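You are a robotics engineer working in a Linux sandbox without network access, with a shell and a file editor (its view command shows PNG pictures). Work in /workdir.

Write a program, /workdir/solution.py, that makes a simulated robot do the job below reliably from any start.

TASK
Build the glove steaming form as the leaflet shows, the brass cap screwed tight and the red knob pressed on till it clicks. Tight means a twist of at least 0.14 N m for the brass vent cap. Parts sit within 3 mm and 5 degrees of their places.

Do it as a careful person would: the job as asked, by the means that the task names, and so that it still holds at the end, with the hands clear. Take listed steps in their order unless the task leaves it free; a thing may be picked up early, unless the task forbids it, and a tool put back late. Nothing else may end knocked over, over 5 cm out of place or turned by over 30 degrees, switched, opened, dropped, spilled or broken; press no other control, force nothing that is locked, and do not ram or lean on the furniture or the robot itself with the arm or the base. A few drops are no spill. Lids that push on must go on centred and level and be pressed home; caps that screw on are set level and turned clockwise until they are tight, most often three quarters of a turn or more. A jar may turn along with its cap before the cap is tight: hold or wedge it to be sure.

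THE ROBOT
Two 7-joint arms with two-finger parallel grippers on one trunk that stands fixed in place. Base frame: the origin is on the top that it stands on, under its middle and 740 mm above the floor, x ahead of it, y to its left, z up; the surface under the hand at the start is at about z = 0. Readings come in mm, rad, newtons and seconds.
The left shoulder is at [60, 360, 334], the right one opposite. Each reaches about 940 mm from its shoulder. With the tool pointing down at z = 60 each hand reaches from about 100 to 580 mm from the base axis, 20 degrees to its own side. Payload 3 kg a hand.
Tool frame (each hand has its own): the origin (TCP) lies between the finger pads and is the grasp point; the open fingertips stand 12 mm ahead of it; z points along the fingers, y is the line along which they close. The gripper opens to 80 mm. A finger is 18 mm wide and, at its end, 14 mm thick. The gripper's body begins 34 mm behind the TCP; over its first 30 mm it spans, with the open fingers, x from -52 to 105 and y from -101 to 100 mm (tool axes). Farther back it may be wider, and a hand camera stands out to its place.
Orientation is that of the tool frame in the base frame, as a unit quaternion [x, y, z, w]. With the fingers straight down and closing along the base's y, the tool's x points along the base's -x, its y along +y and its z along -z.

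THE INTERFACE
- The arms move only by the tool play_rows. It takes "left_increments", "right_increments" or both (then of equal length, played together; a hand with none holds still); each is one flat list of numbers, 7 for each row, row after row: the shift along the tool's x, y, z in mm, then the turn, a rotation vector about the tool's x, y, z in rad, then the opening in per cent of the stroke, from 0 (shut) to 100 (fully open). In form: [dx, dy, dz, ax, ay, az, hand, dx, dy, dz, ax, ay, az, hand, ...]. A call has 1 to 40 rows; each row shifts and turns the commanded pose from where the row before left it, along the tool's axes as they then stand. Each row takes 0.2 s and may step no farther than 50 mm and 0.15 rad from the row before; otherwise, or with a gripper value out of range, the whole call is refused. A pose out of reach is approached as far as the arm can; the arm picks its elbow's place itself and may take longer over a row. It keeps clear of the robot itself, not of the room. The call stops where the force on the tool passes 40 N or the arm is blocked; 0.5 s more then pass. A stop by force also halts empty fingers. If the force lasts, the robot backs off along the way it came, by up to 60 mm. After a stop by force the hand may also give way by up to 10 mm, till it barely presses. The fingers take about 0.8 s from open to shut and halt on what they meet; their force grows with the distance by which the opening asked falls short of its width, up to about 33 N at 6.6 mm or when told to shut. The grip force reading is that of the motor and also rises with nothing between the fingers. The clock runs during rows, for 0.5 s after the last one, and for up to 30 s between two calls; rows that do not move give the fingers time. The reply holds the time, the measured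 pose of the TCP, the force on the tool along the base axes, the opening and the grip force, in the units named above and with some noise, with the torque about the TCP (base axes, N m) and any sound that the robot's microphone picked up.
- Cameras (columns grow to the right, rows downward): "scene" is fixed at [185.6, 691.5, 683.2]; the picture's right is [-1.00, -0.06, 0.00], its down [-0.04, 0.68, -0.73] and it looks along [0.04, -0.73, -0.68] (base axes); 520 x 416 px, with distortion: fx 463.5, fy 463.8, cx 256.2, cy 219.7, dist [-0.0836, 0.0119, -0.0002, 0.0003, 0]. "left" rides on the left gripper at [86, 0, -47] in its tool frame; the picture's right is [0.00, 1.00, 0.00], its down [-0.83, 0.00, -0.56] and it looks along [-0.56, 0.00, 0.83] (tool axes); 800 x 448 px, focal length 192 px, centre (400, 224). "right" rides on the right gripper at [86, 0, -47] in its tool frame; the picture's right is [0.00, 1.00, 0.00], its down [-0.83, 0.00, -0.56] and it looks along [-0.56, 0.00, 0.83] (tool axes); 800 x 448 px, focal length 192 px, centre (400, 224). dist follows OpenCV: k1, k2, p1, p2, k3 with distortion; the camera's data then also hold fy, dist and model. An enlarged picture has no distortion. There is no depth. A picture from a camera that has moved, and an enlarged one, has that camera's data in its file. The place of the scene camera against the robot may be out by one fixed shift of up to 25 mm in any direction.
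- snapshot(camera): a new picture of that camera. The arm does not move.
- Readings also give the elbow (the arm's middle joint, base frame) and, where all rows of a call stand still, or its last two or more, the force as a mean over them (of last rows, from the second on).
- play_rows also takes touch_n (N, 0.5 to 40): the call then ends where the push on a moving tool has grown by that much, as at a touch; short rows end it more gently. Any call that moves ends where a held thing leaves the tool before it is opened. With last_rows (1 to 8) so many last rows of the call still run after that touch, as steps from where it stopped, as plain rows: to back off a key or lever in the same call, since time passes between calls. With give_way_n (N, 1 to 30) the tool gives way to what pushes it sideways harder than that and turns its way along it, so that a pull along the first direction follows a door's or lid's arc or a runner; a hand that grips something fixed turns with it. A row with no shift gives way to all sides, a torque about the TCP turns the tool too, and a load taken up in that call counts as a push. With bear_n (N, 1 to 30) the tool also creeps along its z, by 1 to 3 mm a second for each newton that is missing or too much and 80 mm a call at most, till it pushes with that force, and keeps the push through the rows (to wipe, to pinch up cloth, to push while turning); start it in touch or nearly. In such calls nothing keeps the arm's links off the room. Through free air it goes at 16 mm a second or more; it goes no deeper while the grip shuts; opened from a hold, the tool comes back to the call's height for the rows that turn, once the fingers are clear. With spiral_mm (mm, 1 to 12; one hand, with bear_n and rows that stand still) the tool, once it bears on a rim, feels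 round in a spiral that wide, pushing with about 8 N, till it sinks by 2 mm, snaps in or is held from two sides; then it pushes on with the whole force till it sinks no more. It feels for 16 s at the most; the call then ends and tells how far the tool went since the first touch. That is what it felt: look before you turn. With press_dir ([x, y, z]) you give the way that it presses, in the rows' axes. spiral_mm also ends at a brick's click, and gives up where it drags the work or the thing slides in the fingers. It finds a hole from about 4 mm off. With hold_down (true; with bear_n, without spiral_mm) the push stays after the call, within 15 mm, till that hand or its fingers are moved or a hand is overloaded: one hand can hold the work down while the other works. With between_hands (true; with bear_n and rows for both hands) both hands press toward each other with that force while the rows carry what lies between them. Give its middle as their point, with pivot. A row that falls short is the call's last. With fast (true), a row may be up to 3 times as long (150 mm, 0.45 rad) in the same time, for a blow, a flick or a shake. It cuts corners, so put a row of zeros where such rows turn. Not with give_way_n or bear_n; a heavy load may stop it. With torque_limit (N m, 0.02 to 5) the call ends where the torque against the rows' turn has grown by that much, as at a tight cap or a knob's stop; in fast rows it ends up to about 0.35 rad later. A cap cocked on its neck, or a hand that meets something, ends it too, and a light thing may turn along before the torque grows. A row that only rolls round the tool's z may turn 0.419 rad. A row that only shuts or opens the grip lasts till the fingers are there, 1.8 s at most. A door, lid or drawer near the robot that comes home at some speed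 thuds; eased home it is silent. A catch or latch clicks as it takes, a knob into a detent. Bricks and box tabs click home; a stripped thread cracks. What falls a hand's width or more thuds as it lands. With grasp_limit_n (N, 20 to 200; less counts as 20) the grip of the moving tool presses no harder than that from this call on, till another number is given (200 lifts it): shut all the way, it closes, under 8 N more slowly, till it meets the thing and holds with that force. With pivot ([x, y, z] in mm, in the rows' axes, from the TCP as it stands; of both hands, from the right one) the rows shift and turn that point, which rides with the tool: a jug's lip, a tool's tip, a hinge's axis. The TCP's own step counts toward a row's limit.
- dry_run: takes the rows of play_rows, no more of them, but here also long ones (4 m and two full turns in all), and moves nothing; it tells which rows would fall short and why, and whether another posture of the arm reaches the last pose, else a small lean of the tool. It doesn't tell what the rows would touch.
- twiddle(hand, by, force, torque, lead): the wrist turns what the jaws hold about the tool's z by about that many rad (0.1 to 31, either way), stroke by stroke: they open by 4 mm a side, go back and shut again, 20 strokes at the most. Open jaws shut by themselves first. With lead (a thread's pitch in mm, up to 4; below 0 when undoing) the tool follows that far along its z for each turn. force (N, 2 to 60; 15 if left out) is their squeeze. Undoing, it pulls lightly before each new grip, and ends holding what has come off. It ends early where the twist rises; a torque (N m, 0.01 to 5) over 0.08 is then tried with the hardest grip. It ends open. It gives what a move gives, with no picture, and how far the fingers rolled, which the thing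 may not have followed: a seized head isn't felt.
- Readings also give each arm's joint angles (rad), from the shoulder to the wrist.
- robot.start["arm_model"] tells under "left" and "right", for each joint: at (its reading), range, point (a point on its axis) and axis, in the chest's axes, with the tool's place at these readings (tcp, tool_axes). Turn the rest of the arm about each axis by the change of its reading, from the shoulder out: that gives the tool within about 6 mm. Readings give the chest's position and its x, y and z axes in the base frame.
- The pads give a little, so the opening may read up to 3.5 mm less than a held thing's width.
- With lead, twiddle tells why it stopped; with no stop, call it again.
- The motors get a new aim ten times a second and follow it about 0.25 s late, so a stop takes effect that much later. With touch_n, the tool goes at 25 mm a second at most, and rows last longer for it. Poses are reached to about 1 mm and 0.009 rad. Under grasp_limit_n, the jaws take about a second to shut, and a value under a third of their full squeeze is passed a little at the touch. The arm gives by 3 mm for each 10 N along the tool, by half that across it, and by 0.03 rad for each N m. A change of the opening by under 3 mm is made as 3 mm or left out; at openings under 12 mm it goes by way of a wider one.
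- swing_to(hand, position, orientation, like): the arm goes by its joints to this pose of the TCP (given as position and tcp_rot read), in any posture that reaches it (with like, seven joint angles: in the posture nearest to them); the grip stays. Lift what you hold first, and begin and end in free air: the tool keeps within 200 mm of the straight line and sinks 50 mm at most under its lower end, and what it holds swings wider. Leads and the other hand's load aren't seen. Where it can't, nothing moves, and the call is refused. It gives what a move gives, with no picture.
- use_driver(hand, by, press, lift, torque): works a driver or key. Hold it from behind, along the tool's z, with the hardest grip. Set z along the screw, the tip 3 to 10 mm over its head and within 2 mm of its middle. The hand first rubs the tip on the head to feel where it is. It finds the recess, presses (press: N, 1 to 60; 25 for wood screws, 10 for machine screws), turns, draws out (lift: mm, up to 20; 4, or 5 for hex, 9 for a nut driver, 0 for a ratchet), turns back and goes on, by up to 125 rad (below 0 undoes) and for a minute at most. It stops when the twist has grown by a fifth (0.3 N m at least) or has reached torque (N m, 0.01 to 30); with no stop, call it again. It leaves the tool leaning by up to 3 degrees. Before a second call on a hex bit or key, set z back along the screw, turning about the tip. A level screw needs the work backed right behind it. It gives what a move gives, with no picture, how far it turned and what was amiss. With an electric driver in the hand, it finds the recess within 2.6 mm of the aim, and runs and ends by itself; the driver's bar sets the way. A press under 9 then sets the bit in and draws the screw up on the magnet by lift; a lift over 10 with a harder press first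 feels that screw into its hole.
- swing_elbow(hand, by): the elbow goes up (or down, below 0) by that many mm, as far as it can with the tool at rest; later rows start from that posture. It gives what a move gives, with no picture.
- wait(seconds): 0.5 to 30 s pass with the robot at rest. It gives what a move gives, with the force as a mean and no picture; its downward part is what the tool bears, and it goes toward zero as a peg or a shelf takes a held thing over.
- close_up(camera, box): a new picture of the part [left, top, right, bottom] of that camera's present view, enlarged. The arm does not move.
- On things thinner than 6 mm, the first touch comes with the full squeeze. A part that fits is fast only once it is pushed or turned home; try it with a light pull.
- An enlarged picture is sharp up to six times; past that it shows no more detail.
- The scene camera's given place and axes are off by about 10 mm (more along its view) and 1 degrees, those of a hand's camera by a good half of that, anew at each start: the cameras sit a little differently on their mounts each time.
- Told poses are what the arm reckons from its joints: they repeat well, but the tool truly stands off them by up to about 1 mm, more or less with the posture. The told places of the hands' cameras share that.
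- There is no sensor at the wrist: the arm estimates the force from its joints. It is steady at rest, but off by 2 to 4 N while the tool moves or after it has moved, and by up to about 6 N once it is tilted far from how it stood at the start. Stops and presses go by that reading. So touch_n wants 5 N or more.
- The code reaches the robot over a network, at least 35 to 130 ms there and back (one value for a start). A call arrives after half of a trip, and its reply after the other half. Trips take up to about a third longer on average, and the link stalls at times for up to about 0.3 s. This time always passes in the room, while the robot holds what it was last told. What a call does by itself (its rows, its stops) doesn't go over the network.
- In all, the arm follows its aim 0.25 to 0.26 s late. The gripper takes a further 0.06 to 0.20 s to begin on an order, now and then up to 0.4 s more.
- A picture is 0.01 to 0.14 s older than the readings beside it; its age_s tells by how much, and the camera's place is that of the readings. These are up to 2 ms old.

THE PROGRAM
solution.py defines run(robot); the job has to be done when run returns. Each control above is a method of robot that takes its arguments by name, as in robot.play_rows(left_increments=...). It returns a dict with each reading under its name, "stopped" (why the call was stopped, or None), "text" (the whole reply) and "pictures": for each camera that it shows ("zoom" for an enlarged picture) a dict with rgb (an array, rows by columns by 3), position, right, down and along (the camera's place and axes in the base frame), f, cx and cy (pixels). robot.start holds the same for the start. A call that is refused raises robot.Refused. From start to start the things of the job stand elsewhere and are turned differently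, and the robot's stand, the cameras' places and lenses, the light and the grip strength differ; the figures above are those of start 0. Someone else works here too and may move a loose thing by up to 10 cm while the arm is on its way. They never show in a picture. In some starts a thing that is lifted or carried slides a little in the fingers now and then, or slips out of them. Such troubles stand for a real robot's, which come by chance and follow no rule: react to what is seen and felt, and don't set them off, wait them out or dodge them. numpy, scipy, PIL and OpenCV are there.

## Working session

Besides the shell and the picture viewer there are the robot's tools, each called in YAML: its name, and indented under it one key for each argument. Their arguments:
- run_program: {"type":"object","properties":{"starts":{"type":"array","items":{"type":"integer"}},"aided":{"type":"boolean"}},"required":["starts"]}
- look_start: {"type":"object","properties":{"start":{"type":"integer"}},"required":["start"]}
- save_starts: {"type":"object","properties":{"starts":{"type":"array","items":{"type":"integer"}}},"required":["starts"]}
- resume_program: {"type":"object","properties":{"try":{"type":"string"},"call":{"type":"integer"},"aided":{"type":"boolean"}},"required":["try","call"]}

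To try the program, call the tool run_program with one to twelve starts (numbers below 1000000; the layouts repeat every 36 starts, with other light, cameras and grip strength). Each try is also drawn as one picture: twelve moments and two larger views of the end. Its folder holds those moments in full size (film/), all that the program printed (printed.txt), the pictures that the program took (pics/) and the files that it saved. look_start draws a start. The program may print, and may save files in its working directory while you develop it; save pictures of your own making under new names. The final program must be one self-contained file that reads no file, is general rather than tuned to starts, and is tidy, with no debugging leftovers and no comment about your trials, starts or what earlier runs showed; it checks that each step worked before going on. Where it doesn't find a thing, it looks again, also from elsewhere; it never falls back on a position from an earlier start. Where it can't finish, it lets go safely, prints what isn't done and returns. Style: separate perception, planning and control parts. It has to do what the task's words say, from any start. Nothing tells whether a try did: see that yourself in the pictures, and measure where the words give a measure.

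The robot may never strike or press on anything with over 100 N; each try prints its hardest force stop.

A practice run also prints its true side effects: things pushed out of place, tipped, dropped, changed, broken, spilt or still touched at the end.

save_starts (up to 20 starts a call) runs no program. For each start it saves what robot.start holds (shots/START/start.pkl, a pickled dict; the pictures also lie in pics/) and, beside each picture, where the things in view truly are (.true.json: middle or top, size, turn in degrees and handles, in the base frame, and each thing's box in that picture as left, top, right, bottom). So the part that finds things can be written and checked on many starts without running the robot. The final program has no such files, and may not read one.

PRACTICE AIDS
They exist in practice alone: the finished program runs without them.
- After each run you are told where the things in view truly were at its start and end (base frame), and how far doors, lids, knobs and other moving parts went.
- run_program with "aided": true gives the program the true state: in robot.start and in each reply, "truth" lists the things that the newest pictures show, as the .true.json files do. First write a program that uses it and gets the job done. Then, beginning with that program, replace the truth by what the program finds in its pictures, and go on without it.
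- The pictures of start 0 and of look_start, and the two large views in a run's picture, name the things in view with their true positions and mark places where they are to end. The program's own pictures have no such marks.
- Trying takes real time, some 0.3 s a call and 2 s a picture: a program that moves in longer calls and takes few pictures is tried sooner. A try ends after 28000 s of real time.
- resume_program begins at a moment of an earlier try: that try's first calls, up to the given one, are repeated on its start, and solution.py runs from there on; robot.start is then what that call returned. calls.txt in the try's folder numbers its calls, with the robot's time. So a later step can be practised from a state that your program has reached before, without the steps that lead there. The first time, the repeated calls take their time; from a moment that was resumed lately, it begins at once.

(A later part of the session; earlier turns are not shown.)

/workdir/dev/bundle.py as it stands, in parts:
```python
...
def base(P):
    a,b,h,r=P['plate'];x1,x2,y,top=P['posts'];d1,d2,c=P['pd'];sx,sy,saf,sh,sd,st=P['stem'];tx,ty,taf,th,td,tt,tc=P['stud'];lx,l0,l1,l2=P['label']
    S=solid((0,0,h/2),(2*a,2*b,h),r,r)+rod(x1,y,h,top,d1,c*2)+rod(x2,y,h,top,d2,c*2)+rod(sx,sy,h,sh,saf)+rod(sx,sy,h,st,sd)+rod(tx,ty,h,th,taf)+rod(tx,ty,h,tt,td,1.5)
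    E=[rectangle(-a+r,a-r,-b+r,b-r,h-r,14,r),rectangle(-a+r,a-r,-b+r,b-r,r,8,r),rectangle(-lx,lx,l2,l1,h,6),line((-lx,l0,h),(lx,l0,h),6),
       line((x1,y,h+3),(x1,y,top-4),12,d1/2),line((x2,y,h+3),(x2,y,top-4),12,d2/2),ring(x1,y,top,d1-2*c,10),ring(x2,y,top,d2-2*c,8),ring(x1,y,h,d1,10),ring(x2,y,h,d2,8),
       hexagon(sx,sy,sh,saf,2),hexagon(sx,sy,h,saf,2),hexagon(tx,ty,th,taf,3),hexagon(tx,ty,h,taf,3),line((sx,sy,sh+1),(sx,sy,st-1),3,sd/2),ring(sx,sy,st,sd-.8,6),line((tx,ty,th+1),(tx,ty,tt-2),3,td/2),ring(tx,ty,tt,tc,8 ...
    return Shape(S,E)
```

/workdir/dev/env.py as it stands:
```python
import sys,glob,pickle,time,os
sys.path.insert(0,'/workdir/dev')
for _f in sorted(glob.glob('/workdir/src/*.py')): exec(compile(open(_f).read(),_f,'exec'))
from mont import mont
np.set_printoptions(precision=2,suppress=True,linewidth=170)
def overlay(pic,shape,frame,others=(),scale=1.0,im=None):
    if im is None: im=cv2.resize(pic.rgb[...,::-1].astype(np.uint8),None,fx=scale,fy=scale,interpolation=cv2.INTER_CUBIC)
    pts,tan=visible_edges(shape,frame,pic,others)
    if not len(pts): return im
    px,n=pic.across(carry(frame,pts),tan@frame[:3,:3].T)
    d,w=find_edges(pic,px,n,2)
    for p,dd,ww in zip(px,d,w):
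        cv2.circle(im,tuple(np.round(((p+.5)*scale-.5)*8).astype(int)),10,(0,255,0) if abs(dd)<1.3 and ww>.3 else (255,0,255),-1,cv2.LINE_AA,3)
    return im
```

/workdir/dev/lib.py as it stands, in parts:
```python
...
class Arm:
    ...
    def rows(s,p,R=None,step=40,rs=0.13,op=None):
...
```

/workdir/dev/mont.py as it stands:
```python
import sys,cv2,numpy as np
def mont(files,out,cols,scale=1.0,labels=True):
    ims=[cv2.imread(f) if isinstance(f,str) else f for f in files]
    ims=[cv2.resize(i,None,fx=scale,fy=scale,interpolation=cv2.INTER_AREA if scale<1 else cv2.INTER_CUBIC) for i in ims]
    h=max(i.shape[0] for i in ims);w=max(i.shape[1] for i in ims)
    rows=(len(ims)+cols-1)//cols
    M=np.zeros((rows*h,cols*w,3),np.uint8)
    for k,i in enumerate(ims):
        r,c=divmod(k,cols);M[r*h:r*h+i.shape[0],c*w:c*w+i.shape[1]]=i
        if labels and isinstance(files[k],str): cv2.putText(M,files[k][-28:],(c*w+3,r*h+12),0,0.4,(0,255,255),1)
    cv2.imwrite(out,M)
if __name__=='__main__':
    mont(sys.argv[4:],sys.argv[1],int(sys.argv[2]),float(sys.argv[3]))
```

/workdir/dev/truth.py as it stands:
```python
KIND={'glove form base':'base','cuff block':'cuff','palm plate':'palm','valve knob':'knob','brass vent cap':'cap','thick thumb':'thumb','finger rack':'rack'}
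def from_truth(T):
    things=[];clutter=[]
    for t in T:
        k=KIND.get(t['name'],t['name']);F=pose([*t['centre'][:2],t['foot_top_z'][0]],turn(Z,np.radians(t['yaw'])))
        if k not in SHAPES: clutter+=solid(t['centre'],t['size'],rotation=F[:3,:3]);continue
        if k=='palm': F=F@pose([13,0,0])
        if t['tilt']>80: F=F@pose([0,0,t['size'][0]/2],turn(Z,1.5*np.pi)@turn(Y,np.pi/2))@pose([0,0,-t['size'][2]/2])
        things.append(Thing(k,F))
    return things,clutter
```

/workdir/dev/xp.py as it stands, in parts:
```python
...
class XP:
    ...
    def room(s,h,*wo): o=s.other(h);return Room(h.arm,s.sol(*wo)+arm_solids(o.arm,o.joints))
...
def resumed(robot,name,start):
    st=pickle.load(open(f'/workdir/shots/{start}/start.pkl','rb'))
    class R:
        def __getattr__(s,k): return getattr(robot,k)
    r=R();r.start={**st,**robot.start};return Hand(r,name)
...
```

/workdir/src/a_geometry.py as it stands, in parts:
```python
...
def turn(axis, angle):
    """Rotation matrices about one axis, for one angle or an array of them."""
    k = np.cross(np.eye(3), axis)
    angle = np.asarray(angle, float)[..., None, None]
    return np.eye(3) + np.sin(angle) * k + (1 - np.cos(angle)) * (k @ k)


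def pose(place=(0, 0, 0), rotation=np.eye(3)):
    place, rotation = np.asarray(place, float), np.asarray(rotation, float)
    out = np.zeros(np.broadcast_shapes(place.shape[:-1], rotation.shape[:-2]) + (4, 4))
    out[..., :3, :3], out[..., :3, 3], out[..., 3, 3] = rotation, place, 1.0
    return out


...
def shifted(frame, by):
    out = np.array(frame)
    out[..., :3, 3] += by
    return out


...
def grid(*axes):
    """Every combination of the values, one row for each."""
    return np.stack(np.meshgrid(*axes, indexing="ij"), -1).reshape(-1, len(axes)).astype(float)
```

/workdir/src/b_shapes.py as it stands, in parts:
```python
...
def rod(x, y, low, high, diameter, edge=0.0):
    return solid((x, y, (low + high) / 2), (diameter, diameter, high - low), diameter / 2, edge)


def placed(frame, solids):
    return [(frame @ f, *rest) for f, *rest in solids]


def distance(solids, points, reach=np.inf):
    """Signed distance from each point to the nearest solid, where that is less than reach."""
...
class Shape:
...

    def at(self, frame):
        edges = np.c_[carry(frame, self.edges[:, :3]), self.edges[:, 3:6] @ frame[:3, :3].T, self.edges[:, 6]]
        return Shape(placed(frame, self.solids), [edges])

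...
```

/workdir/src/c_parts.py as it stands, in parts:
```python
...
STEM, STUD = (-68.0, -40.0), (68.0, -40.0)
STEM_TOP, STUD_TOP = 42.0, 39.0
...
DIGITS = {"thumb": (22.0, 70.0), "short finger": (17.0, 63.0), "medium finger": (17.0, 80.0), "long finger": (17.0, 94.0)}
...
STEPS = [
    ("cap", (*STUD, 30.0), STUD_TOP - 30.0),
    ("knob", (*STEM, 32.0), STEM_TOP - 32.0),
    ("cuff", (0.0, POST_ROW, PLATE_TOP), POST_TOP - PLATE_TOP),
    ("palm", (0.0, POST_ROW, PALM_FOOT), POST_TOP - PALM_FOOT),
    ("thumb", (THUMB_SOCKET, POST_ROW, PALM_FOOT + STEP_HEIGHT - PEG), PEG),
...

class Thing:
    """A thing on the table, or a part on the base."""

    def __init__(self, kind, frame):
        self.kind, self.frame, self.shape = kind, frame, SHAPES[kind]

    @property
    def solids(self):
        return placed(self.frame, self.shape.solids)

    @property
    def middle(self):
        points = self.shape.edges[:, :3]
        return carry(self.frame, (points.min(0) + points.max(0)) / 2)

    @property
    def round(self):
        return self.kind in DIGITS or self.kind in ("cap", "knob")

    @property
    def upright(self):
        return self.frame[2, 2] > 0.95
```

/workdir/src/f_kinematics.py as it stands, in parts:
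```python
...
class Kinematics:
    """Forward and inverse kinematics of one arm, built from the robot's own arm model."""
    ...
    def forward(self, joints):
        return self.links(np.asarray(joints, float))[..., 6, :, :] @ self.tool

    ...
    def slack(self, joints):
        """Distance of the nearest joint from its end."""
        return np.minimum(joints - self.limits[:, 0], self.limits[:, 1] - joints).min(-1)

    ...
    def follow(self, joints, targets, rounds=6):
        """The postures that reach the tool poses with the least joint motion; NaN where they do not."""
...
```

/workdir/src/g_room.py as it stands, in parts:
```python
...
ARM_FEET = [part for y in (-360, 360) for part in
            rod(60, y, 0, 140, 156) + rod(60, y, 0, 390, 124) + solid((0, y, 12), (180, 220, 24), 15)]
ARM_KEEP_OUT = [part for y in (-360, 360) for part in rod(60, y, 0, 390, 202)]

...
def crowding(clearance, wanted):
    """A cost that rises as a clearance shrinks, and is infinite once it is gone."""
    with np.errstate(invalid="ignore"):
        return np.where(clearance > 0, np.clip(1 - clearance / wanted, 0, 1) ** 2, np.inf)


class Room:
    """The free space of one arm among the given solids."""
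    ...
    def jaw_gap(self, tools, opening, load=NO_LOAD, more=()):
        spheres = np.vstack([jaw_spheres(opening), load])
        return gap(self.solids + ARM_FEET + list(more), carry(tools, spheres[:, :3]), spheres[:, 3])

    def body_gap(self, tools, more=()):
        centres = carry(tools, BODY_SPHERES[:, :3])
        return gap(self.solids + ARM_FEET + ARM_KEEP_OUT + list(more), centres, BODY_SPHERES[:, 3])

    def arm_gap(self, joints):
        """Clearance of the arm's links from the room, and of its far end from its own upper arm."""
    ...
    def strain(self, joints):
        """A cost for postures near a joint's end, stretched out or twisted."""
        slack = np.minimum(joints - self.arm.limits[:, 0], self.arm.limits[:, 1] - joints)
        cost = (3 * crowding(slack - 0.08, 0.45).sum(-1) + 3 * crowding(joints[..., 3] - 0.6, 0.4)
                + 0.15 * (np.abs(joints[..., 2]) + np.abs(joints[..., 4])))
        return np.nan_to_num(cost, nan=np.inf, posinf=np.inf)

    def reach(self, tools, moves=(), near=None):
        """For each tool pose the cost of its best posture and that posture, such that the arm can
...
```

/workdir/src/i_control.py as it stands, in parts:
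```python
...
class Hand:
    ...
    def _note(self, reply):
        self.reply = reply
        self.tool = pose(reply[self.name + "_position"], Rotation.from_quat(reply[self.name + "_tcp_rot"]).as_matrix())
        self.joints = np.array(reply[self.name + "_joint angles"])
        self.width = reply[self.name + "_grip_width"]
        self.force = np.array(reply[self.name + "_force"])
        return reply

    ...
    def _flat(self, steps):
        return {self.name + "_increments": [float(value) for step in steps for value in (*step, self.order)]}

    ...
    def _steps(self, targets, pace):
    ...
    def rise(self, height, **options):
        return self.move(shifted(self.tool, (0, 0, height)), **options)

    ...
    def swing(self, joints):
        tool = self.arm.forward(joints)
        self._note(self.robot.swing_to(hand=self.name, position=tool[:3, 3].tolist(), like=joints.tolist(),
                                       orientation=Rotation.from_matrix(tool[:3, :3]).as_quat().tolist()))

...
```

```bash
cd /workdir; for s in 8 12; do grep REFUSED runs/019_start$s/printed.txt | cut -c1-250; done; sed '/Traceback/,$d' runs/019_start2/printed.txt | grep -v '^  err\|^cal' | sed 's/ q7=[-0-9.]*//; s/M=\[[^]]*\]//' | cut -c1-230
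```

```text
  REFUSED 0 it found no way there; nothing moved [ 0.52  0.26  0.48  1.9   0.1   0.94 -0.34] [ 0.68  0.7   0.76  2.23  0.09  0.12 -1.23] [ 391.  -169.7  289.1] [  95.1  -233.01   75.09]
  REFUSED 1 it found no way there; nothing moved [ 0.58  0.49  0.64  2.07  0.07  0.52 -0.76] [ 0.68  0.7   0.76  2.23  0.09  0.12 -1.23] [ 258.7 -229.2  158. ] [  95.1  -233.01   75.09]
  REFUSED 2 it found no way there; nothing moved [ 0.63  0.59  0.69  2.15  0.09  0.32 -1.  ] [ 0.68  0.7   0.76  2.23  0.09  0.12 -1.23] [ 177.2 -238.4  110. ] [  95.1  -233.01   75.09]
  REFUSED 3 it found no way there; nothing moved [ 0.66  0.65  0.72  2.19  0.09  0.22 -1.12] [ 0.68  0.7   0.76  2.23  0.09  0.12 -1.23] [ 136.6 -237.6   90.8] [  95.1  -233.01   75.09]
  REFUSED 0 it found no way there; nothing moved [ 0.28 -0.11  0.08  2.02  0.01  1.23  0.35] [ 1.17  0.9   0.03  1.23 -0.03  1.01 -0.98] [553.  175.4 399.7] [ 339.  -343.   125.5]
  REFUSED 1 it found no way there; nothing moved [ 0.7   0.4   0.08  1.62 -0.02  1.12 -0.3 ] [ 1.17  0.9   0.03  1.23 -0.03  1.01 -0.98] [ 537.6 -107.2  294.3] [ 339.  -343.   125.5]
  REFUSED 2 it found no way there; nothing moved [ 0.92  0.65  0.08  1.43 -0.04  1.06 -0.64] [ 1.17  0.9   0.03  1.23 -0.03  1.01 -0.98] [ 459.5 -240.7  215.3] [ 339.  -343.   125.5]
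  REFUSED 3 it found no way there; nothing moved [ 1.03  0.78  0.08  1.32 -0.05  1.04 -0.79] [ 1.17  0.9   0.03  1.23 -0.03  1.01 -0.98] [ 404.1 -296.7  171.7] [ 339.  -343.   125.5]
== knob left 2.156331611801298 0.0
  travel 1 plan 0.0s sim 4.1s dq 0.02 [ 0.23 -0.44  0.2   0.04 -0.16  0.  ] None
  travel 2 plan 0.0s sim 3.4s dq 0.01 [ 0.08  0.06  0.3  -0.26 -0.01 -0.23] None
  see knob [-0.02 -0.09 -0.49  0.   -0.    0.  ] 0.68 34
[grip] t=15.4 p=[ 262.1 -255.6   15.6] F=[0.2, 1.8, 2.3]  w=30.8 g=39.5 left joints allow a turn about the tool's z of: [4.712, -2.094]
[lift] t=16.7 p=[ 262.1 -255.4   75.1] F=[-1.5, 1.5, -0.7]  w=31.2 g=39.2 left joints allow a turn about the tool's z of: [4.538, -0.873]
  see held [-0.23 -0.11 -0.07 -0.1   0.41  0.  ] 0.72 21
  travel 4 plan 0.1s sim 6.9s dq 0.05 [-0.31  0.24  0.27  0.09  0.14  0.04] None
  see held [ 0.14  0.23  0.09 -0.11 -0.08  0.  ] 0.07 2
  see base [ 0.98  0.39  0.17 -0.02 -0.09  0.19] 0.94 118
[touch] t=27.7 p=[380.6 162.9  51.8] F=[0.9, 0.9, 0.6]  w=30.7 g=40.2 left joints allow a turn about the tool's z of: [5.585, -1.92] | stopped in row 7 (left hand): the force on the tool changed by as much as was asked; the comman
      off seat [-0.54 -0.5   4.25  0.18 -0.18  0.35]
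[bear15] t=29.8 p=[380.7 163.   51.5] F=[-2.6, 0.9, 13.7]  w=30.7 g=39.6 left joints allow a turn about the tool's z of: [5.585, -1.92]
      off seat [-0.44 -0.45  3.95  0.21 -0.06  0.46]
[bear28] t=32.0 p=[380.4 163.3  50.3] F=[-6.3, 1.2, 28.3]  w=30.7 g=40.3 left joints allow a turn about the tool's z of: [5.585, -1.92] | heard: snap
      off seat [-0.56 -0.09  2.75  0.07 -0.15  0.46]
[wait] t=33.0 p=[380.4 163.3  50.3] F=[-6.0, 1.2, 28.6]  w=30.7 g=40.1 
      off seat [-0.56 -0.09  2.75  0.07 -0.15  0.46]
  see seated [-0.01 -0.29 -0.51 -0.23 -0.23 -0.  ] 0.88 43
   truth [('glove', [346.0, 234.0, 49.0], 85.0, 0), ('valve', [380.0, 163.0, 41.0], 175.0, 0)]
== cuff right 2.6792182689865753 0.0
  travel 3 plan 0.2s sim 8.6s dq 0.02 [-0.04  0.13  0.2   0.06 -0.1  -0.06] None
  travel 2 plan 0.0s sim 5.8s dq 0.05 [ 0.14  0.29 -0.19  0.16 -0.04 -0.17] None
  see cuff [0.23 0.35 0.03 0.   0.   0.72] 0.97 85
[grip] t=55.8 p=[341.   -9.8  43.1] F=[0.0, -0.4, -0.8]  w=32.3 g=39.9 right joints allow a turn about the tool's z of: [6.283, -1.047]
[lift] t=57.2 p=[341.1  -9.7 103. ] F=[-0.9, -0.8, -3.1]  w=32.3 g=40.0 right joints allow a turn about the tool's z of: [5.585, -1.047]
  see held [-0.7   0.04  0.52  0.27 -0.01  0.08] 0.98 82
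  travel 2 plan 0.0s sim 5.5s dq 0.05 [-0.2   0.61  0.    0.01  0.16 -0.22] None
  see held [ 0.09 -0.11  0.02 -0.16 -0.11  0.05] 0.98 82
  see base [ 0.95  0.71  0.37  0.04 -0.02  0.36] 0.86 125
[touch] t=73.6 p=[297.  239.9  67.2] F=[-0.1, -2.3, 0.3]  w=32.3 g=39.3 right joints allow a turn about the tool's z of: [2.618, -3.84] | stopped in row 40 (right hand): the force on the tool changed by as much as was asked; the c
      off seat [ 0.17 -0.45 -0.17  0.06  0.06 -0.01]
[bear15] t=75.8 p=[297.1 239.9  67.2] F=[-2.9, -6.8, 10.7]  w=32.3 g=39.8 right joints allow a turn about the tool's z of: [2.618, -3.84]
      off seat [ 0.11 -0.49 -0.17  0.14  0.15 -0.01]
[bear28] t=77.9 p=[297.1 240.   67. ] F=[-5.2, -14.7, 25.8]  w=32.3 g=40.1 right joints allow a turn about the tool's z of: [2.793, -3.84]
      off seat [ 0.27 -0.54 -0.37  0.06  0.06 -0.01]
[wait] t=79.0 p=[297.1 240.1  66.9] F=[-5.1, -14.5, 25.5]  w=32.5 g=40.0 
      off seat [ 0.31 -0.59 -0.47 -0.02  0.14 -0.01]
  see seated [ 0.36 -0.17 -0.23  0.21  0.04  0.02] 0.98 42
   truth [('glove', [346.0, 234.0, 49.0], 85.0, 0), ('cuff ', [297.0, 239.0, 47.0], 85.0, 0)]
== palm right 0.5234568661512622 0.0
  travel 1 plan 0.0s sim 2.7s dq 0.04 [ 0.03 -0.09 -0.2  -0.11 -0.01  0.  ] None
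  see palm [-0.71  0.46  0.21  0.   -0.    0.05] 0.93 114
[grip] t=90.9 p=[143.3  66.1  68.9] F=[-0.9, -1.4, -0.3]  w=23.9 g=40.2 right joints allow a turn about the tool's z of: [1.396, -5.76]
[lift] t=92.0 p=[142.7  65.5 128.6] F=[-1.4, -0.5, -3.8]  w=23.9 g=39.9 right joints allow a turn about the tool's z of: [0.698, -5.585]
  see held [ 0.33  0.09  0.4   0.2  -0.28  0.23] 0.85 104
  travel 1 plan 0.0s sim 3.0s dq 0.01 [ 0.27  0.02  0.1   0.16 -0.01  0.19] None
  see held [-0.15  0.02  0.   -0.06  0.13  0.15] 0.79 97
  see base [1.19 0.86 0.04 0.02 0.02 0.18] 0.74 71
[touch] t=101.2 p=[296.1 235.1 137.9] F=[-0.1, -0.9, -1.5]  w=23.9 g=39.9 right joints allow a turn about the tool's z of: [2.443, -3.84] | stopped in row 17 (right hand): the force on the tool changed by as much as was asked; the
      off seat [-0.31 -0.05  0.24  0.04 -0.11 -0.07]
[bear15] t=103.3 p=[296.5 235.2 137.8] F=[-2.9, -9.0, 14.3]  w=23.9 g=39.6 right joints allow a turn about the tool's z of: [2.443, -3.84]
      off seat [-0.28 -0.33  0.14  0.12 -0.02  0.09]
[bear28] t=105.5 p=[296.6 235.2 137.7] F=[-5.0, -15.6, 26.6]  w=23.9 g=39.6 right joints allow a turn about the tool's z of: [2.443, -3.84]
      off seat [-0.08 -0.43  0.05  0.13 -0.18  0.09]
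[wait] t=106.5 p=[296.5 235.  137.8] F=[-5.3, -15.1, 26.3]  w=23.9 g=40.0 
      off seat [-0.29 -0.34  0.15  0.13 -0.18  0.09]
  see seated [ 0.11 -0.39  0.32  0.06 -0.19  0.02] 0.85 104
   truth [('glove', [347.0, 234.0, 49.0], 85.0, 0), ('palm ', [296.0, 227.0, 110.0], 85.0, 0)]
== thumb left 4.511907164877628 90.0
  travel 3 plan 0.1s sim 6.6s dq 0.01 [ 0.   -0.22 -0.   -0.14  0.22  0.06] None
  travel 3 plan 0.1s sim 7.1s dq 0.06 [0.26 0.08 0.6  0.04 0.11 0.03] None
  see thumb [ 0.06 -0.06 -0.06 -0.49 -0.   -0.  ] 0.92 61
[grip] t=129.0 p=[ 263.9 -163.    14.1] F=[0.1, 0.9, -0.3]  w=20.4 g=39.9 left joints allow a turn about the tool's z of: [1.571, -4.712]
[lift] t=130.1 p=[ 263.8 -162.4   74.6] F=[0.7, 1.4, -0.4]  w=20.4 g=39.2 left joints allow a turn about the tool's z of: [1.571, -5.411]
  see held [-0.04  0.06  0.35  0.14  0.11 -0.  ] 0.70 35
  travel 3 plan 0.0s sim 6.1s dq 0.02 [-0.11  0.18 -0.06  0.01  0.05  0.06] None
  see held [-0.11 -0.1  -0.04 -0.12  0.13 -0.  ] 0.80 40
  see base [ 0.48  0.01  0.29 -0.08 -0.05 -0.18] 0.49 38
[touch] t=141.4 p=[292.  182.8 136.5] F=[4.7, 0.6, 1.3]  w=20.4 g=40.0 left joints allow a turn about the tool's z of: [4.538, -2.618] | stopped in row 12 (left hand): the force on the tool changed by as much as was asked; the com
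      off seat [-0.66 -0.14 -0.36 -0.22  0.01 -0.38]
[bear15] t=143.5 p=[292.1 181.3 135.7] F=[2.5, -0.8, 16.5]  w=20.4 g=40.1 left joints allow a turn about the tool's z of: [4.538, -2.618]
      off seat [ 0.61  0.11 -1.15 -0.18  0.29 -0.2 ]
[bear28] t=145.7 p=[292.3 181.1 135.5] F=[1.7, -2.8, 27.5]  w=20.4 g=40.0 left joints allow a turn about the tool's z of: [4.538, -2.618]
      off seat [ 0.53  0.41 -1.33 -0.08  0.64 -0.2 ]
[wait] t=146.7 p=[292.3 181.1 135.5] F=[1.8, -3.0, 27.5]  w=20.4 g=40.1 
      off seat [ 0.53  0.41 -1.33 -0.08  0.64 -0.2 ]
  see seated [ 1.35  0.1   0.94 -0.2  -0.39  0.  ] 0.56 42
   truth [('glove', [347.0, 234.0, 49.0], 85.0, 0), ('thick', [293.0, 185.0, 128.0], 175.0, 0)]
== short finger right 0.9479310898007911 0.0
  travel 2 plan 0.0s sim 5.4s dq 0.02 [ 0.23  0.89  0.1   0.1   0.06 -0.06] None
  travel 2 plan 0.0s sim 5.4s dq 0.04 [-0.07 -0.28  0.2  -0.25  0.05 -0.13] None
  see short finger [ 0.68  0.34  0.1  -0.   -0.   -0.  ] 0.87 58
[grip] t=166.2 p=[411.3 -90.4  40.6] F=[-0.8, -0.7, -1.1]  w=16.8 g=39.7 right joints allow a turn about the tool's z of: [5.934, -1.396]
[lift] t=167.5 p=[410.5 -90.  100.4] F=[-1.1, -0.8, -1.6]  w=16.8 g=40.1 right joints allow a turn about the tool's z of: [5.76, -0.698]
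  see held [-0.27  0.39 -0.48  0.74  0.47  0.  ] 0.90 45
  travel 1 plan 0.0s sim 2.4s dq 0.05 [ 0.57 -0.17  0.3  -0.15 -0.21 -0.03] None
  see held [-0.06 -0.16  0.02 -0.19  0.07 -0.  ] 0.92 46
  see base [ 1.19 -0.52 -0.04 -0.16 -0.02  0.3 ] 0.73 183
[touch] t=175.1 p=[300.4 269.4 175.5] F=[0.7, -3.3, 2.0]  w=16.8 g=39.9 right joints allow a turn about the tool's z of: [0.349, -1.222] | stopped in row 12 (right hand): the force on the tool changed by as much as was asked; the 
      off seat [-0.4   0.34  0.2   0.2  -0.22 -0.01]
[bear15] t=177.3 p=[300.4 269.8 175.3] F=[0.8, -4.7, 15.0]  w=16.8 g=39.8 right joints allow a turn about the tool's z of: [0.0, -1.222]
      off seat [-0.95  0.23 -0.    0.36  0.09 -0.01]
[bear28] t=179.4 p=[300.5 271.  175. ] F=[-0.5, -7.4, 27.0]  w=16.8 g=40.1 right joints allow a turn about the tool's z of: [0.0, -1.222]
      off seat [-2.1  -0.41 -0.3   0.31  0.24 -0.01]
[wait] t=180.4 p=[300.7 271.2 174.9] F=[-0.9, -6.9, 28.8]  w=16.8 g=40.4 
      off seat [-2.41 -0.43 -0.4   0.21  0.29 -0.01]
  see seated [ 0.12  0.47  0.42  0.09  0.33 -0.  ] 0.89 51
   truth [('glove', [347.0, 234.0, 49.0], 85.0, 0), ('short', [300.0, 268.0, 166.0], 69.0, 0)]
== medium finger right 2.1629222360494125 29.999999999999996
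  travel 3 plan 0.1s sim 7.6s dq 0.01 [ 0.47 -0.08 -0.02  0.15  0.02  0.21] None
  see medium finger [-0.3  -0.03  0.01  0.    0.   -0.  ] 0.67 45
[grip] t=197.8 p=[ 363.9 -339.7   62.2] F=[-0.5, 0.7, 0.5]  w=16.2 g=40.9 right joints allow a turn about the tool's z of: [1.745, -4.538]
[lift] t=199.0 p=[ 364.3 -340.   122.4] F=[0.1, 0.1, -0.7]  w=16.1 g=40.3 right joints allow a turn about the tool's z of: [2.793, -4.538]
  see held [ 0.43  0.11  0.33  0.19 -0.18 -0.  ] 0.81 42
  REFUSED 0 it found no way there; nothing moved [ 0.24  0.51  0.94  1.51 -0.47  1.72 -0.11] [ 1.19  0.83  0.09  1.02 -0.18  1.81 -0.21] [412.6 107.9 345.3] [298.42 252.3  242.6 ]
  REFUSED 1 it found no way there; nothing moved [ 0.72  0.67  0.51  1.26 -0.32  1.76 -0.17] [ 1.19  0.83  0.09  1.02 -0.18  1.81 -0.21] [374.7 180.  282.9] [298.42 252.3  242.6 ]
  REFUSED 2 it found no way there; nothing moved [ 0.95  0.74  0.3   1.14 -0.25  1.78 -0.19] [ 1.19  0.83  0.09  1.02 -0.18  1.81 -0.21] [342.3 216.  258.1] [298.42 252.3  242.6 ]
  REFUSED 3 it found no way there; nothing moved [ 1.07  0.79  0.2   1.07 -0.22  1.81 -0.2 ] [ 1.19  0.83  0.09  1.02 -0.18  1.81 -0.21] [322.2 234.7 249.2] [298.42 252.3  242.6 ]
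```

```bash
cd /workdir; for s in 8 12; do sed '/REFUSED/,$d' runs/019_start$s/printed.txt | cut -c1-200; cat runs/019_start$s/calls.txt | tr '\n' ';'; echo; done; python dev/mont.py dev/m.png 2 0.7 runs/019_start12/film/*11* runs/019_start8/film/*11*; ls runs/019_start12/film
```

```text
cal True [ 2.25 -0.8   3.59 -0.12  0.33 -0.39]
cal True [-2.18 -6.4  -1.71 -0.    0.32  0.07]
== knob left 3.691686033603223 -29.999999999999996
  travel 1 plan 0.0s sim 5.0s dq 0.02 [ 0.54 -0.18 -0.3   0.    0.   -0.1 ] None
1 1.6 s play_rows;2 1.7 s close_up;3 3.8 s play_rows;4 3.9 s close_up;5 8.8 s swing_to;6 9.6 s play_rows;7 11.6 s swing_to;8 13.1 s swing_to;9 14.3 s swing_to;10 15.4 s swing_to;
cal True [ 0.27  2.11 -8.14  0.06  0.47  0.85]
cal True [-2.7  -6.69 -1.02  0.39  0.06  0.45]
== knob left 2.1565848262109415 0.0
  travel 2 plan 0.0s sim 5.1s dq 0.01 [ 0.09 -0.63  0.1  -0.16 -0.04  0.16] None
1 1.4 s play_rows;2 1.4 s close_up;3 3.8 s play_rows;4 3.9 s close_up;5 6.9 s swing_to;6 8.9 s swing_to;7 9.7 s play_rows;8 11.5 s swing_to;9 12.9 s swing_to;10 14.0 s swing_to;
00_0s.png
01_0s.png
02_7s.png
03_7s.png
04_7s.png
05_7s.png
06_13s.png
07_13s.png
08_13s.png
09_13s.png
10_14s.png
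11_14s.png
```

View /workdir/dev/m.png

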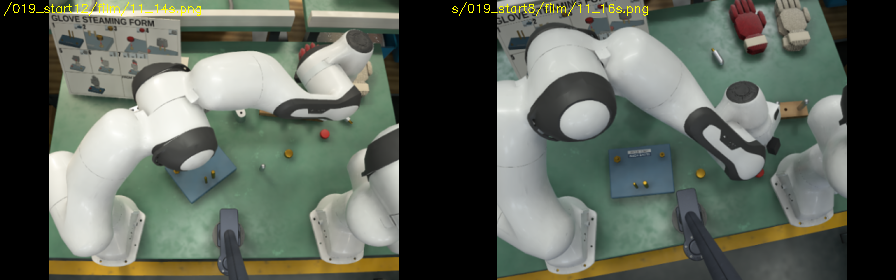

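```bash
cd /workdir; cat > dev/t1.py <<'EOF'
exec(open('/workdir/dev/env.py').read());exec(open('/workdir/dev/truth.py').read())
from lay import things as lay
for s,h,q in ((12,'left',[1.17,.9,.03,1.23,-.03,1.01,-.98]),(12,'left',[1.03,.78,.08,1.32,-.05,1.04,-.79]),(8,'left',[.68,.7,.76,2.23,.09,.12,-1.23]),(8,'left',[.66,.65,.72,2.19,.09,.22,-1.12]),(2,'right',[1.19,.83,.09,1.02,-.18,1.81,-.21]),(2,'right',[1.07,.79,.2,1.07,-.22,1.81,-.2])):
    st=pickle.load(open(f'shots/{s}/start.pkl','rb'));K=Kinematics(st,h);q=np.array(q);T,cl=from_truth(lay(s))
    R=Room(K,cl+[x for t in T for x in t.solids]);F=K.forward(q)
    print(s,F[:3,3],F[:3,0],F[:3,2],R.jaw_gap(F,80),R.body_gap(F),R.arm_gap(q),K.slack(q))
print(K.limits.T)
EOF
python dev/t1.py
```

```text
12 [ 341.02 -342.39  125.52] [0.58 0.82 0.  ] [ 0. -0. -1.] 40.0 40.0 40.0 0.8278800000000001
12 [ 403.26 -298.6   172.52] [ 0.33  0.95 -0.01] [-0.01 -0.01 -1.  ] 40.0 40.0 40.0 0.9478800000000001
8 [  95.01 -234.97   78.28] [ 0.63  0.59 -0.5 ] [-0.36 -0.35 -0.86] 22.399581978235418 7.187045814248933 40.0 0.69596
8 [ 138.54 -237.26   90.02] [ 0.56  0.69 -0.46] [-0.33 -0.32 -0.89] 40.0 20.845720664093307 40.0 0.79596
2 [297.99 252.16 238.92] [-0.08 -0.86  0.5 ] [-0.04 -0.5  -0.86] 40.0 40.0 40.0 0.8978800000000001
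2 [322.25 233.99 249.96] [-0.09 -0.86  0.5 ] [-0.09 -0.49 -0.87] 40.0 40.0 40.0 0.93788
[[-2.86 -1.73 -2.86  0.1  -2.86 -0.58 -3.65]
 [ 2.86  1.73  2.86  3.04  2.86  3.12  2.08]]
```

```bash
cd /workdir; cat >> dev/xp.py <<'EOF'
def quiet(f):
    def run(robot):
        import traceback
        keep=sys.stdout;sys.stdout=open('log.txt','w',buffering=1)
        try: f(robot)
        except Exception: print(traceback.format_exc()[-1500:]);print('EXC',file=keep)
        finally: sys.stdout=keep
    return run
EOF
cat > solution.py <<'EOF'
exec(open('/workdir/dev/xp.py').read())
@quiet
def run(robot):
    h=resumed(robot,'left',12);q=np.array([1.17,.9,.03,1.23,-.03,1.01,-.98]);F=h.arm.forward(q);q0=h.joints.copy()
    print(robot.dry_run(**h._flat(h._steps([F],20)))['text'][:400])
    def probe(tag,poses):
        for k,G in poses:
            w=h.arm.follow(q[None],G[None],20)[0]
            try: h.swing(w);print(tag,'ok at',k,h.tool[:3,3],h.joints);h.swing(q0);return
            except robot.Refused as e: pass
        print(tag,'never')
    probe('z',[(d,shifted(F,[0,0,d])) for d in range(0,100,5)])
    probe('-z',[(d,shifted(F,[0,0,-d])) for d in range(0,60,5)])
    for n,v in (('x',X),('-x',-X),('y',Y),('-y',-Y)): probe(n,[(d,shifted(F,v*d)) for d in range(0,(30 if n=='x' else 120),5)])
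    probe('yaw',[(d,F@pose(rotation=turn(Z,d/57.3))) for d in range(0,90,5)])
    probe('-yaw',[(d,F@pose(rotation=turn(Z,-d/57.3))) for d in range(0,90,5)])
    try: h._note(robot.swing_to(hand='left',position=F[:3,3].tolist(),orientation=Rotation.from_matrix(F[:3,:3]).as_quat().tolist()));print('nolike',h.joints)
    except robot.Refused as e: print('nolike',e)
EOF
```

```text
(no output)
```

resume_program:
  try: "019_start12"
  call: 10

```text
start 12: the program ran to its end; ended at 29 s after 81 calls; force stops 0; side effects: none; picture: runs/020_start12/film.png
truly, at the start (base frame, mm): glove form base middle [218.0, 88.0, 49.0], turned 128.0 degrees; cuff block middle [420.0, -44.0, 23.0], turned -160.0 degrees; palm plate middle [417.0, 274.0, 41.0], turned 112.0 degrees; medium finger middle [417.0, -322.0, 46.0], turned -97.0 degrees; long finger middle [439.0, -144.0, 53.0], turned -97.0 degrees; medium finger middle [428.0, -233.0, 46.0], turned -97.0 degrees; short finger middle [214.0, -114.0, 31.0], turned -12.0 degrees; thick thumb middle [405.0, -422.0, 11.0], turned 135.0 degrees; valve knob middle [339.0, -343.0, 9.0], turned -95.0 degrees; brass vent cap middle [270.0, -210.0, 8.0], turned 28.0 degrees; leaflet middle [579.0, 358.0, 133.0], turned -96.0 degrees; banded glove pair middle [590.0, -329.0, 30.0], turned -86.0 degrees; banded glove pair middle [591.0, -331.0, 10.0], turned -84.0 degrees; finger rack middle [428.0, -233.0, 11.0], turned -97.0 degrees; banded glove pair middle [582.0, -486.0, 30.0], turned -91.0 degrees; banded glove pair middle [577.0, -479.0, 10.0], turned -97.0 degrees
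truly, at the end (base frame, mm): glove form base middle [218.0, 88.0, 49.0], turned 128.0 degrees; cuff block middle [420.0, -44.0, 23.0], turned -160.0 degrees; palm plate middle [417.0, 274.0, 41.0], turned 112.0 degrees; long finger middle [439.0, -144.0, 53.0], turned -97.0 degrees; medium finger middle [428.0, -233.0, 46.0], turned -97.0 degrees; short finger middle [214.0, -114.0, 31.0], turned -12.0 degrees; thick thumb middle [405.0, -422.0, 11.0], turned 135.0 degrees; valve knob middle [339.0, -343.0, 9.0], turned -95.0 degrees; brass vent cap middle [270.0, -210.0, 8.0], turned 28.0 degrees; finger rack middle [428.0, -233.0, 11.0], turned -97.0 degrees; banded glove pair middle [590.0, -329.0, 30.0], turned -86.0 degrees; banded glove pair middle [591.0, -331.0, 10.0], turned -84.0 degrees; banded glove pair middle [582.0, -486.0, 30.0], turned -91.0 degrees; banded glove pair middle [577.0, -479.0, 10.0], turned -97.0 degrees
  r = _umath_linalg.det(a, signature=signature)
EXC
```

```bash
cd /workdir; cat runs/020_start12/log.txt
```

```text
every row is in reach
z ok at 85 [ 340.9 -342.3  209.8] [ 1.15  0.79  0.06  1.2  -0.05  1.15 -0.97]
-z ok at 45 [ 341.8 -342.3   80.3] [ 1.16  0.98  0.05  1.21 -0.06  0.95 -0.97]
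x ok at 15 [ 356.5 -342.7  125.7] [ 1.13  0.93  0.06  1.18 -0.06  1.03 -0.98]
-x never
y ok at 35 [ 341.5 -307.3  125.6] [ 1.12  0.78  0.06  1.44 -0.06  0.92 -0.98]
Traceback (most recent call last):
  File "<string>", line 72, in run
  File "solution.py", line 14, in run
    for n,v in (('x',X),('-x',-X),('y',Y),('-y',-Y)): probe(n,[(d,shifted(F,v*d)) for d in range(0,(30 if n=='x' else 120),5)])
                                                      ~~~~~^^^^^^^^^^^^^^^^^^^^^^^^^^^^^^^^^^^^^^^^^^^^^^^^^^^^^^^^^^^^^^^^^^^^
  File "solution.py", line 9, in probe
    try: h.swing(w);print(tag,'ok at',k,h.tool[:3,3],h.joints);h.swing(q0);return
         ~~~~~~~^^^
  File "/workdir/src/i_control.py", line 70, in swing
    orientation=Rotation.from_matrix(tool[:3, :3]).as_quat().tolist()))
                ~~~~~~~~~~~~~~~~~~~~^^^^^^^^^^^^^^
  File "scipy/spatial/transform/_rotation.pyx", line 1159, in scipy.spatial.transform._rotation.Rotation.from_matrix
numpy.linalg.LinAlgError: SVD did not converge
```

```bash
cd /workdir
python - <<'EOF'
s=open('/workdir/src/g_room.py').read()
s=s.replace("ARM_KEEP_OUT = [part for y in (-360, 360) for part in rod(60, y, 0, 390, 202)]","ARM_KEEP_OUT = [part for y in (-355, 355) for part in rod(61, y, 0, 390, 198)]")
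s=s.replace("""                + 0.15 * (np.abs(joints[..., 2]) + np.abs(joints[..., 4])))""","""                + np.clip(joints[..., 0] - 1.0, 0, 0.2) * 3 + 0.15 * (np.abs(joints[..., 2]) + np.abs(joints[..., 4])))""")
open('/workdir/src/g_room.py','w').write(s)
EOF
cat > src/h_grasps.py <<'EOF'


# =============================================================================
# Planning: grips, and where to take and to set a part
# =============================================================================

PAD_MIDDLE = 3.0            # how far the middle of the pads lies ahead of the TCP
FINGERTIP = 12.0            # how far the fingertips stand ahead of the TCP
HOVER = 60.0                # the height above a grip from which the hand goes straight down
SPINS = np.radians(np.arange(0, 360, 15))
STROKES = np.radians((110, 80, 55, 35))     # how far the wrist may turn the cap at a time


class Grip:
    """A way to hold a part: the tool's pose in the part's frame, the width held and how awkward it is."""

    def __init__(self, tool, width, cost=0.0, play=18.0):
        self.tool, self.width, self.cost, self.opening = tool, width, cost, min(width + play, 80.0)


def grips_for(kind):
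    """All grips for a kind of part, the best first. A tilt above zero has the camera on top."""
    def grip(point, width, tilt, spin=0, cost=0.0, play=18.0):
        tool = pose(point, turn(Z, np.radians(spin)) @ turn(Y, np.radians(tilt)) @ DOWN) @ pose((0, 0, -PAD_MIDDLE))
        return Grip(tool, width, cost + (abs(tilt) / 45 + 0.6) * (tilt != 0) + 0.2 * (tilt < 0), play)

    tilts = (0, 15, -15, 30, -30, 45, -45, 60, -60)
    if kind in DIGITS:
        size, length = DIGITS[kind]
        grips = [grip((2.5 * np.sign(tilt) * (abs(tilt) < 90), 0, length - depth), size, tilt, cost=cost, play=play)
                 for depth, cost, play in ((26, 0, 18), (17, 0.6, 10), (40, 1.5, 10))
                 for tilt in tilts + (52, -52, 75, -75, 90, -90) if depth < 30 or abs(tilt) > 40]
        grips += [grip((0, 0, length - 26), size, tilt, cost=2, play=10) for tilt in (110, -110, 130, -130)]
        if length < 72:
            grips += [Grip(pose((0, 0, length / 2), turn(Y, np.radians(tilt)) @ DOWN) @ pose(rotation=turn(Z, spin))
                           @ pose((0, 0, -PAD_MIDDLE)), length, 6.0) for tilt in (90,) for spin in (np.pi / 2, -np.pi / 2)]
    elif kind in ("cap", "knob"):
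        size, low = (28, 11.5) if kind == "cap" else (32, 12.5)
        grips = [grip((0, 0, low + rise), size, tilt, cost=rise / 3) for rise in (0, 2.5, 5, 8)
                 for tilt in tilts + (37, -37, 53) if rise < 3 or abs(tilt) > 20]
        grips += [grip((-4.5 * np.sign(tilt), 0, low + rise), size, tilt, cost=2 + rise / 3, play=12) for rise in (2.5, 5)
                  for tilt in (30, 37, 45, 50, 55, -30, -35)]
    elif kind == "cuff":
        grips = [grip((x, 0, 40.5), 32, tilt, spin, cost) for x, cost in ((0, 0), (-12, 2), (12, 2))
                 for tilt in tilts for spin in (0, 180)]
        grips += [grip((0, 0, 40.5), 64, tilt, spin, 2.5) for tilt in tilts for spin in (90, 270)]
    else:
        grips = [grip((x, 0, z), 24, tilt, spin, cost) for x, z, cost in ((-4, 66, 0), (-22, 66, 1), (16, 66, 1), (-4, 75, 1))
                 for tilt in tilts for spin in (0, 180)]
    return sorted(grips, key=lambda each: each.cost)


GRIPS = {kind: grips_for(kind) for kind, _, _ in STEPS}


def spun(thing, frame):
    """The poses that a part may have at a place: a round one may be turned at will."""
    return frame @ pose(rotation=turn(Z, SPINS)) if thing.round else frame[None]


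class Station:
    """Where a hand works: the tool's pose, the part's pose, and the posture from which it comes down by the rise."""

    def __init__(self, cost=np.inf, tool=None, part=None, rise=0.0, joints=None):
        self.cost, self.tool, self.part, self.rise, self.joints = cost, tool, part, rise, joints


def best_station(room, thing, frames, grip, opening, rise, near=None, stroke=0.0):
    """The best of the part's poses at which the hand can come down by the rise, open, shut and go up again."""
    tools, cost = frames @ grip.tool, np.zeros(len(frames))
    own = placed(frames[0], thing.shape.solids)
    turns = [tools @ pose(rotation=turn(Z, angle)) for angle in np.linspace(0, stroke, 10)[1:] if stroke]
    lifts = [shifted(tools, (0, 0, height)) for height in np.linspace(0, rise, int(rise / 18) + 2)]
    for each in lifts + turns:
        able = np.isfinite(cost)
        jaws = np.minimum(room.jaw_gap(each[able], opening), room.jaw_gap(each[able], grip.width) + 1)
        body = room.body_gap(each[able], own)
        cost[able] = np.maximum(cost[able], 1.5 * crowding(jaws - 0.7, 5) + 3 * crowding(body - 1.5, 10))
    able = np.flatnonzero(np.isfinite(cost))
    if not len(able):
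        return Station()
    moves = [each[able] for each in [lifts[len(lifts) // 2], tools] + turns[2::3]]
    strain, joints = room.reach(lifts[-1][able], moves, near)
    best = np.argmin(cost[able] + strain)
    return Station(cost[able][best] + strain[best], tools[able][best], frames[able][best], rise, joints[best])


def pick_station(room, thing, grip, near=None):
    return best_station(room, thing, spun(thing, thing.frame), grip, grip.opening, HOVER, near)


def place_station(room, thing, grip, goal, near=None):
    opening = min(grip.width + 12, grip.opening)
    return best_station(room, thing, spun(thing, goal.frame), grip, opening, goal.travel + 35, near)


def screw_station(room, cap, near):
    """From where to turn the cap, and by how much at a time."""
    grip = Grip(pose((0, 0, 15.5), DOWN), 28.0, play=12.0)
    stations = [best_station(room, cap, spun(cap, cap.frame), grip, grip.opening, 45.0, near, stroke) for stroke in STROKES]
    best = np.argmin([station.cost + 1.5 / stroke for station, stroke in zip(stations, STROKES)])
    return stations[best], STROKES[best]


def press_station(room, thing, near):
    """From where to press on the top of a part with the shut fingertips."""
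    grip = Grip(pose((0, 0, thing.shape.height + FINGERTIP), DOWN), 0.0)
    return best_station(room, thing, spun(thing, thing.frame), grip, 0.0, 45.0, near)


class Goal:
    """Where a part is to go, how deep it slides in, and whether that is its place on the form."""

    def __init__(self, frame, travel=0.0, final=False):
        self.frame, self.travel, self.final = frame, travel, final


class Transfer:
    """One hand's plan to take a part and set it at a goal."""

    def __init__(self, cost=np.inf, hand=None, grip=None, pick=None, place=None, goal=None):
        self.cost, self.hand, self.grip, self.pick, self.place, self.goal = cost, hand, grip, pick, place, goal


class Planner:
    """Finds how to bring one part to its place: at once, or by way of a free spot on the table."""

    def __init__(self, rooms, thing, handicap, banned=()):
        self.rooms, self.thing = rooms, thing
        self.choices = sorted(((grip.cost + handicap[hand], hand, grip) for grip in GRIPS[thing.kind] for hand in rooms
                               if (hand, grip) not in banned), key=lambda choice: choice[0])
        self._picks = {}

    def pick(self, hand, grip):
        if (hand, grip) not in self._picks:
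            self._picks[hand, grip] = pick_station(self.rooms[hand], self.thing, grip)
        return self._picks[hand, grip]

    def direct(self, goal, limit=np.inf):
        """The cheapest transfer by either hand that costs less than the limit."""
        best = Transfer(limit)
        for cost, hand, grip in self.choices:
            if cost + 0.3 < best.cost and cost + self.pick(hand, grip).cost < best.cost:
                pick = self.pick(hand, grip)
                place = place_station(self.rooms[hand], self.thing, grip, goal, pick.joints)
                if cost + pick.cost + place.cost < best.cost:
                    best = Transfer(cost + pick.cost + place.cost, hand, grip, pick, place, goal)
        return best

    def plan(self, goal):
        best = self.direct(goal)
        if best.cost < 8:
            return best
        usable = [choice for choice in self.choices if self.pick(*choice[1:]).cost < np.inf]
        ending = [(cost + place_station(self.rooms[hand], self.thing, grip, goal).cost, hand, grip)
                  for cost, hand, grip in self.choices]
        ending = sorted((choice for choice in ending if choice[0] < np.inf), key=lambda choice: choice[0])
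        self.choices, total = usable, best.cost
        for frame in resting_places(self.rooms[HANDS[0]], self.thing) if usable and ending else ():
            moved = Thing(self.thing.kind, frame)
            second = min(cost + pick_station(self.rooms[hand], moved, grip).cost for cost, hand, grip in ending[:24])
            first = self.direct(Goal(frame), 2 * (total - second - 3))
            if first.hand:
                best, total = first, first.cost / 2 + second + 3
        return best


def resting_places(room, thing, count=3):
    """Poses for a part at the most open spots of the table."""
    spots = grid(np.arange(200, 480, 20), np.arange(-460, 461, 20), [15])
    room_at = np.minimum(*(distance(room.solids[1:] + ARM_FEET, spots + (0, 0, z), 150.0) + z / 2 for z in (0, 50)))
    merit = room_at - 0.08 * np.linalg.norm(spots - (320, 0, 15), axis=1)
    rest = lying(thing.kind) if thing.kind in DIGITS else np.eye(4)
    frames = []
    for _ in range(count):
        spot = spots[merit.argmax()]
        merit[np.linalg.norm(spots - spot, axis=1) < 110] = -np.inf
        frames += [pose((*spot[:2], 0), turn(Z, angle)) @ rest for angle in SPINS[::24 if thing.kind in ("cap", "knob") else 3]]
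    return frames
EOF
python - <<'EOF'
s=open('/workdir/src/c_parts.py').read()
s=s.replace('''class Thing:''','''def lying(kind):
    """The pose of a thumb or finger that lies on the table, pointing along x."""
    size, length = DIGITS[kind]
    return pose((-length / 2, 0, size / 2), turn(Y, np.pi / 2))


class Thing:''')
s=s.replace('("cap", (*STUD, 30.0), STUD_TOP - 30.0)','("cap", (*STUD, 30.0), STUD_TOP - 30.0)')
open('/workdir/src/c_parts.py','w').write(s)
s=open('/workdir/src/b_shapes.py').read()
s=s.replace('''    def at(self, frame):''','''    @property
    def height(self):
        return max(frame[2, 3] + half[2] for frame, half, _, _ in self.solids)

    def at(self, frame):''')
open('/workdir/src/b_shapes.py','w').write(s)
EOF
cat > dev/t_plan.py <<'EOF'
exec(open('/workdir/dev/env.py').read());exec(open('/workdir/dev/truth.py').read())
from lay import things as lay
for s in map(int,sys.argv[1:]):
    st=pickle.load(open(f'shots/{s}/start.pkl','rb'));K={h:Kinematics(st,h) for h in HANDS}
    T,cl=from_truth(lay(s));base=[t for t in T if t.kind=='base'][0];done=[];out=f'{s:2d}';t0=time.time()
    for kind,seat,travel in STEPS:
        c=[t for t in T if t.kind==kind and t not in done]
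        if not c: out+=f' {kind[:3]}:-';continue
        th=c[0];sol=cl+[x for t in T if t is not th for x in t.solids];R={h:Room(K[h],sol) for h in HANDS}
        goal=Goal(base.frame@pose(seat),travel,True);o=''
        for k in range(3):
            P=Planner(R,th,{'left':0,'right':0}).plan(goal)
            o+=(f'{P.hand[0].upper()}{np.degrees(np.arctan2(P.grip.tool[2,0],-P.grip.tool[2,2])):.0f}/{P.cost:.1f}' if P.hand else 'XXXX')
            if not P.hand or P.goal.final: break
            th.frame=P.goal.frame;o+='>'
        if k or not P.cost<5.5: out+=f' {kind[:3]}:'+o
        th.frame=goal.frame;done.append(th)
        if kind=='cap':
            S,a=min((screw_station(R[h],th,None) for h in HANDS),key=lambda v:v[0].cost+1.5/v[1]);out+=f' scr{np.degrees(a):.0f}/{S.cost:.1f}'
        if kind=='knob': out+=f' pr{min(press_station(R[h],th,None).cost for h in HANDS):.1f}'
    print(out,f'{time.time()-t0:.0f}s',flush=True)
EOF
export OMP_NUM_THREADS=1 OPENBLAS_NUM_THREADS=1; (timeout 550 python dev/t_plan.py $(seq 0 2 35) > /tmp/a.txt 2>&1 & timeout 550 python dev/t_plan.py $(seq 1 2 35) > /tmp/b.txt 2>&1; wait); sort -n /tmp/a.txt /tmp/b.txt
```

```text
  first = self.direct(Goal(frame), 2 * (total - second - 3))
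 0 cap:XXXX scr55/0.3 pr0.2 8s
/workdir/src/h_grasps.py:162: RuntimeWarning: invalid value encountered in scalar subtract
 1 cap:- pr0.1 cuf:R-15/6.0 med:- lon:- 2s
 2 scr110/0.4 pr0.0 5s
 3 scr55/0.2 kno:- thu:R-90/7.6 4s
 4 scr110/0.2 pr0.1 thu:L90/5.8 4s
 5 scr110/0.2 pr0.1 thu:XXXX 5s
 6 scr80/0.4 pr0.0 5s
 7 scr55/0.7 pr0.1 thu:XXXX 5s
 8 scr110/0.2 pr0.4 cuf:R15/6.0 10s
 9 scr110/0.2 pr0.1 cuf:L0/3.0>R0/1.8 thu:L-90/7.3 16s
10 scr80/0.5 pr0.0 thu:XXXX 4s
11 scr55/0.2 pr0.1 thu:XXXX 3s
12 scr110/0.4 pr0.0 6s
13 cap:L-37/8.6 scr110/0.2 pr0.0 thu:L-110/10.9>L-45/2.8 11s
14 scr110/0.2 pr0.0 thu:R45/16.9>L-45/2.7 7s
15 cap:XXXX scr110/0.3 kno:R37/6.2 pr0.1 thu:L60/5.7 10s
16 scr110/0.2 pr0.0 cuf:R-30/6.4 3s
17 scr35/0.4 pr0.1 cuf:L45/3.1>L60/5.3 pal:XXXX thu:R75/5.8 sho:- lon:L90/6.1 12s
18 scr55/0.2 pr0.6 thu:R-60/7.0 5s
19 scr55/0.9 pr0.6 thu:R60/5.8 4s
20 scr110/0.3 pr0.1 cuf:R30/6.1 4s
21 scr35/0.1 pr0.1 cuf:R-30/5.6>R0/1.6 12s
22 scr110/2.4 pr0.0 cuf:L60/8.1>R0/1.7 16s
23 scr110/0.1 pr0.0 thu:R-75/4.3>R-45/4.0 6s
24 cap:- pr0.5 thu:R90/7.2 2s
25 scr55/0.2 pr0.0 thu:L-75/5.6>R-45/3.2 8s
26 scr55/0.2 pr0.1 thu:XXXX 5s
27 scr110/0.2 pr0.0 6s
28 scr110/0.3 pr0.4 thu:L45/8.7>R-45/6.9 7s
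29 scr110/0.4 pr0.0 3s
30 scr110/0.4 pr0.5 thu:L60/7.5>R-45/6.9 sho:- 7s
31 cap:- pr0.0 thu:L-60/6.3>R-45/5.3 8s
32 scr35/0.1 pr0.0 2s
33 cap:L-30/6.9 scr55/0.3 pr0.0 thu:L-45/6.0 5s
34 scr110/0.5 pr0.2 thu:R75/6.2 5s
35 scr110/0.1 pr0.5 thu:XXXX 5s
```

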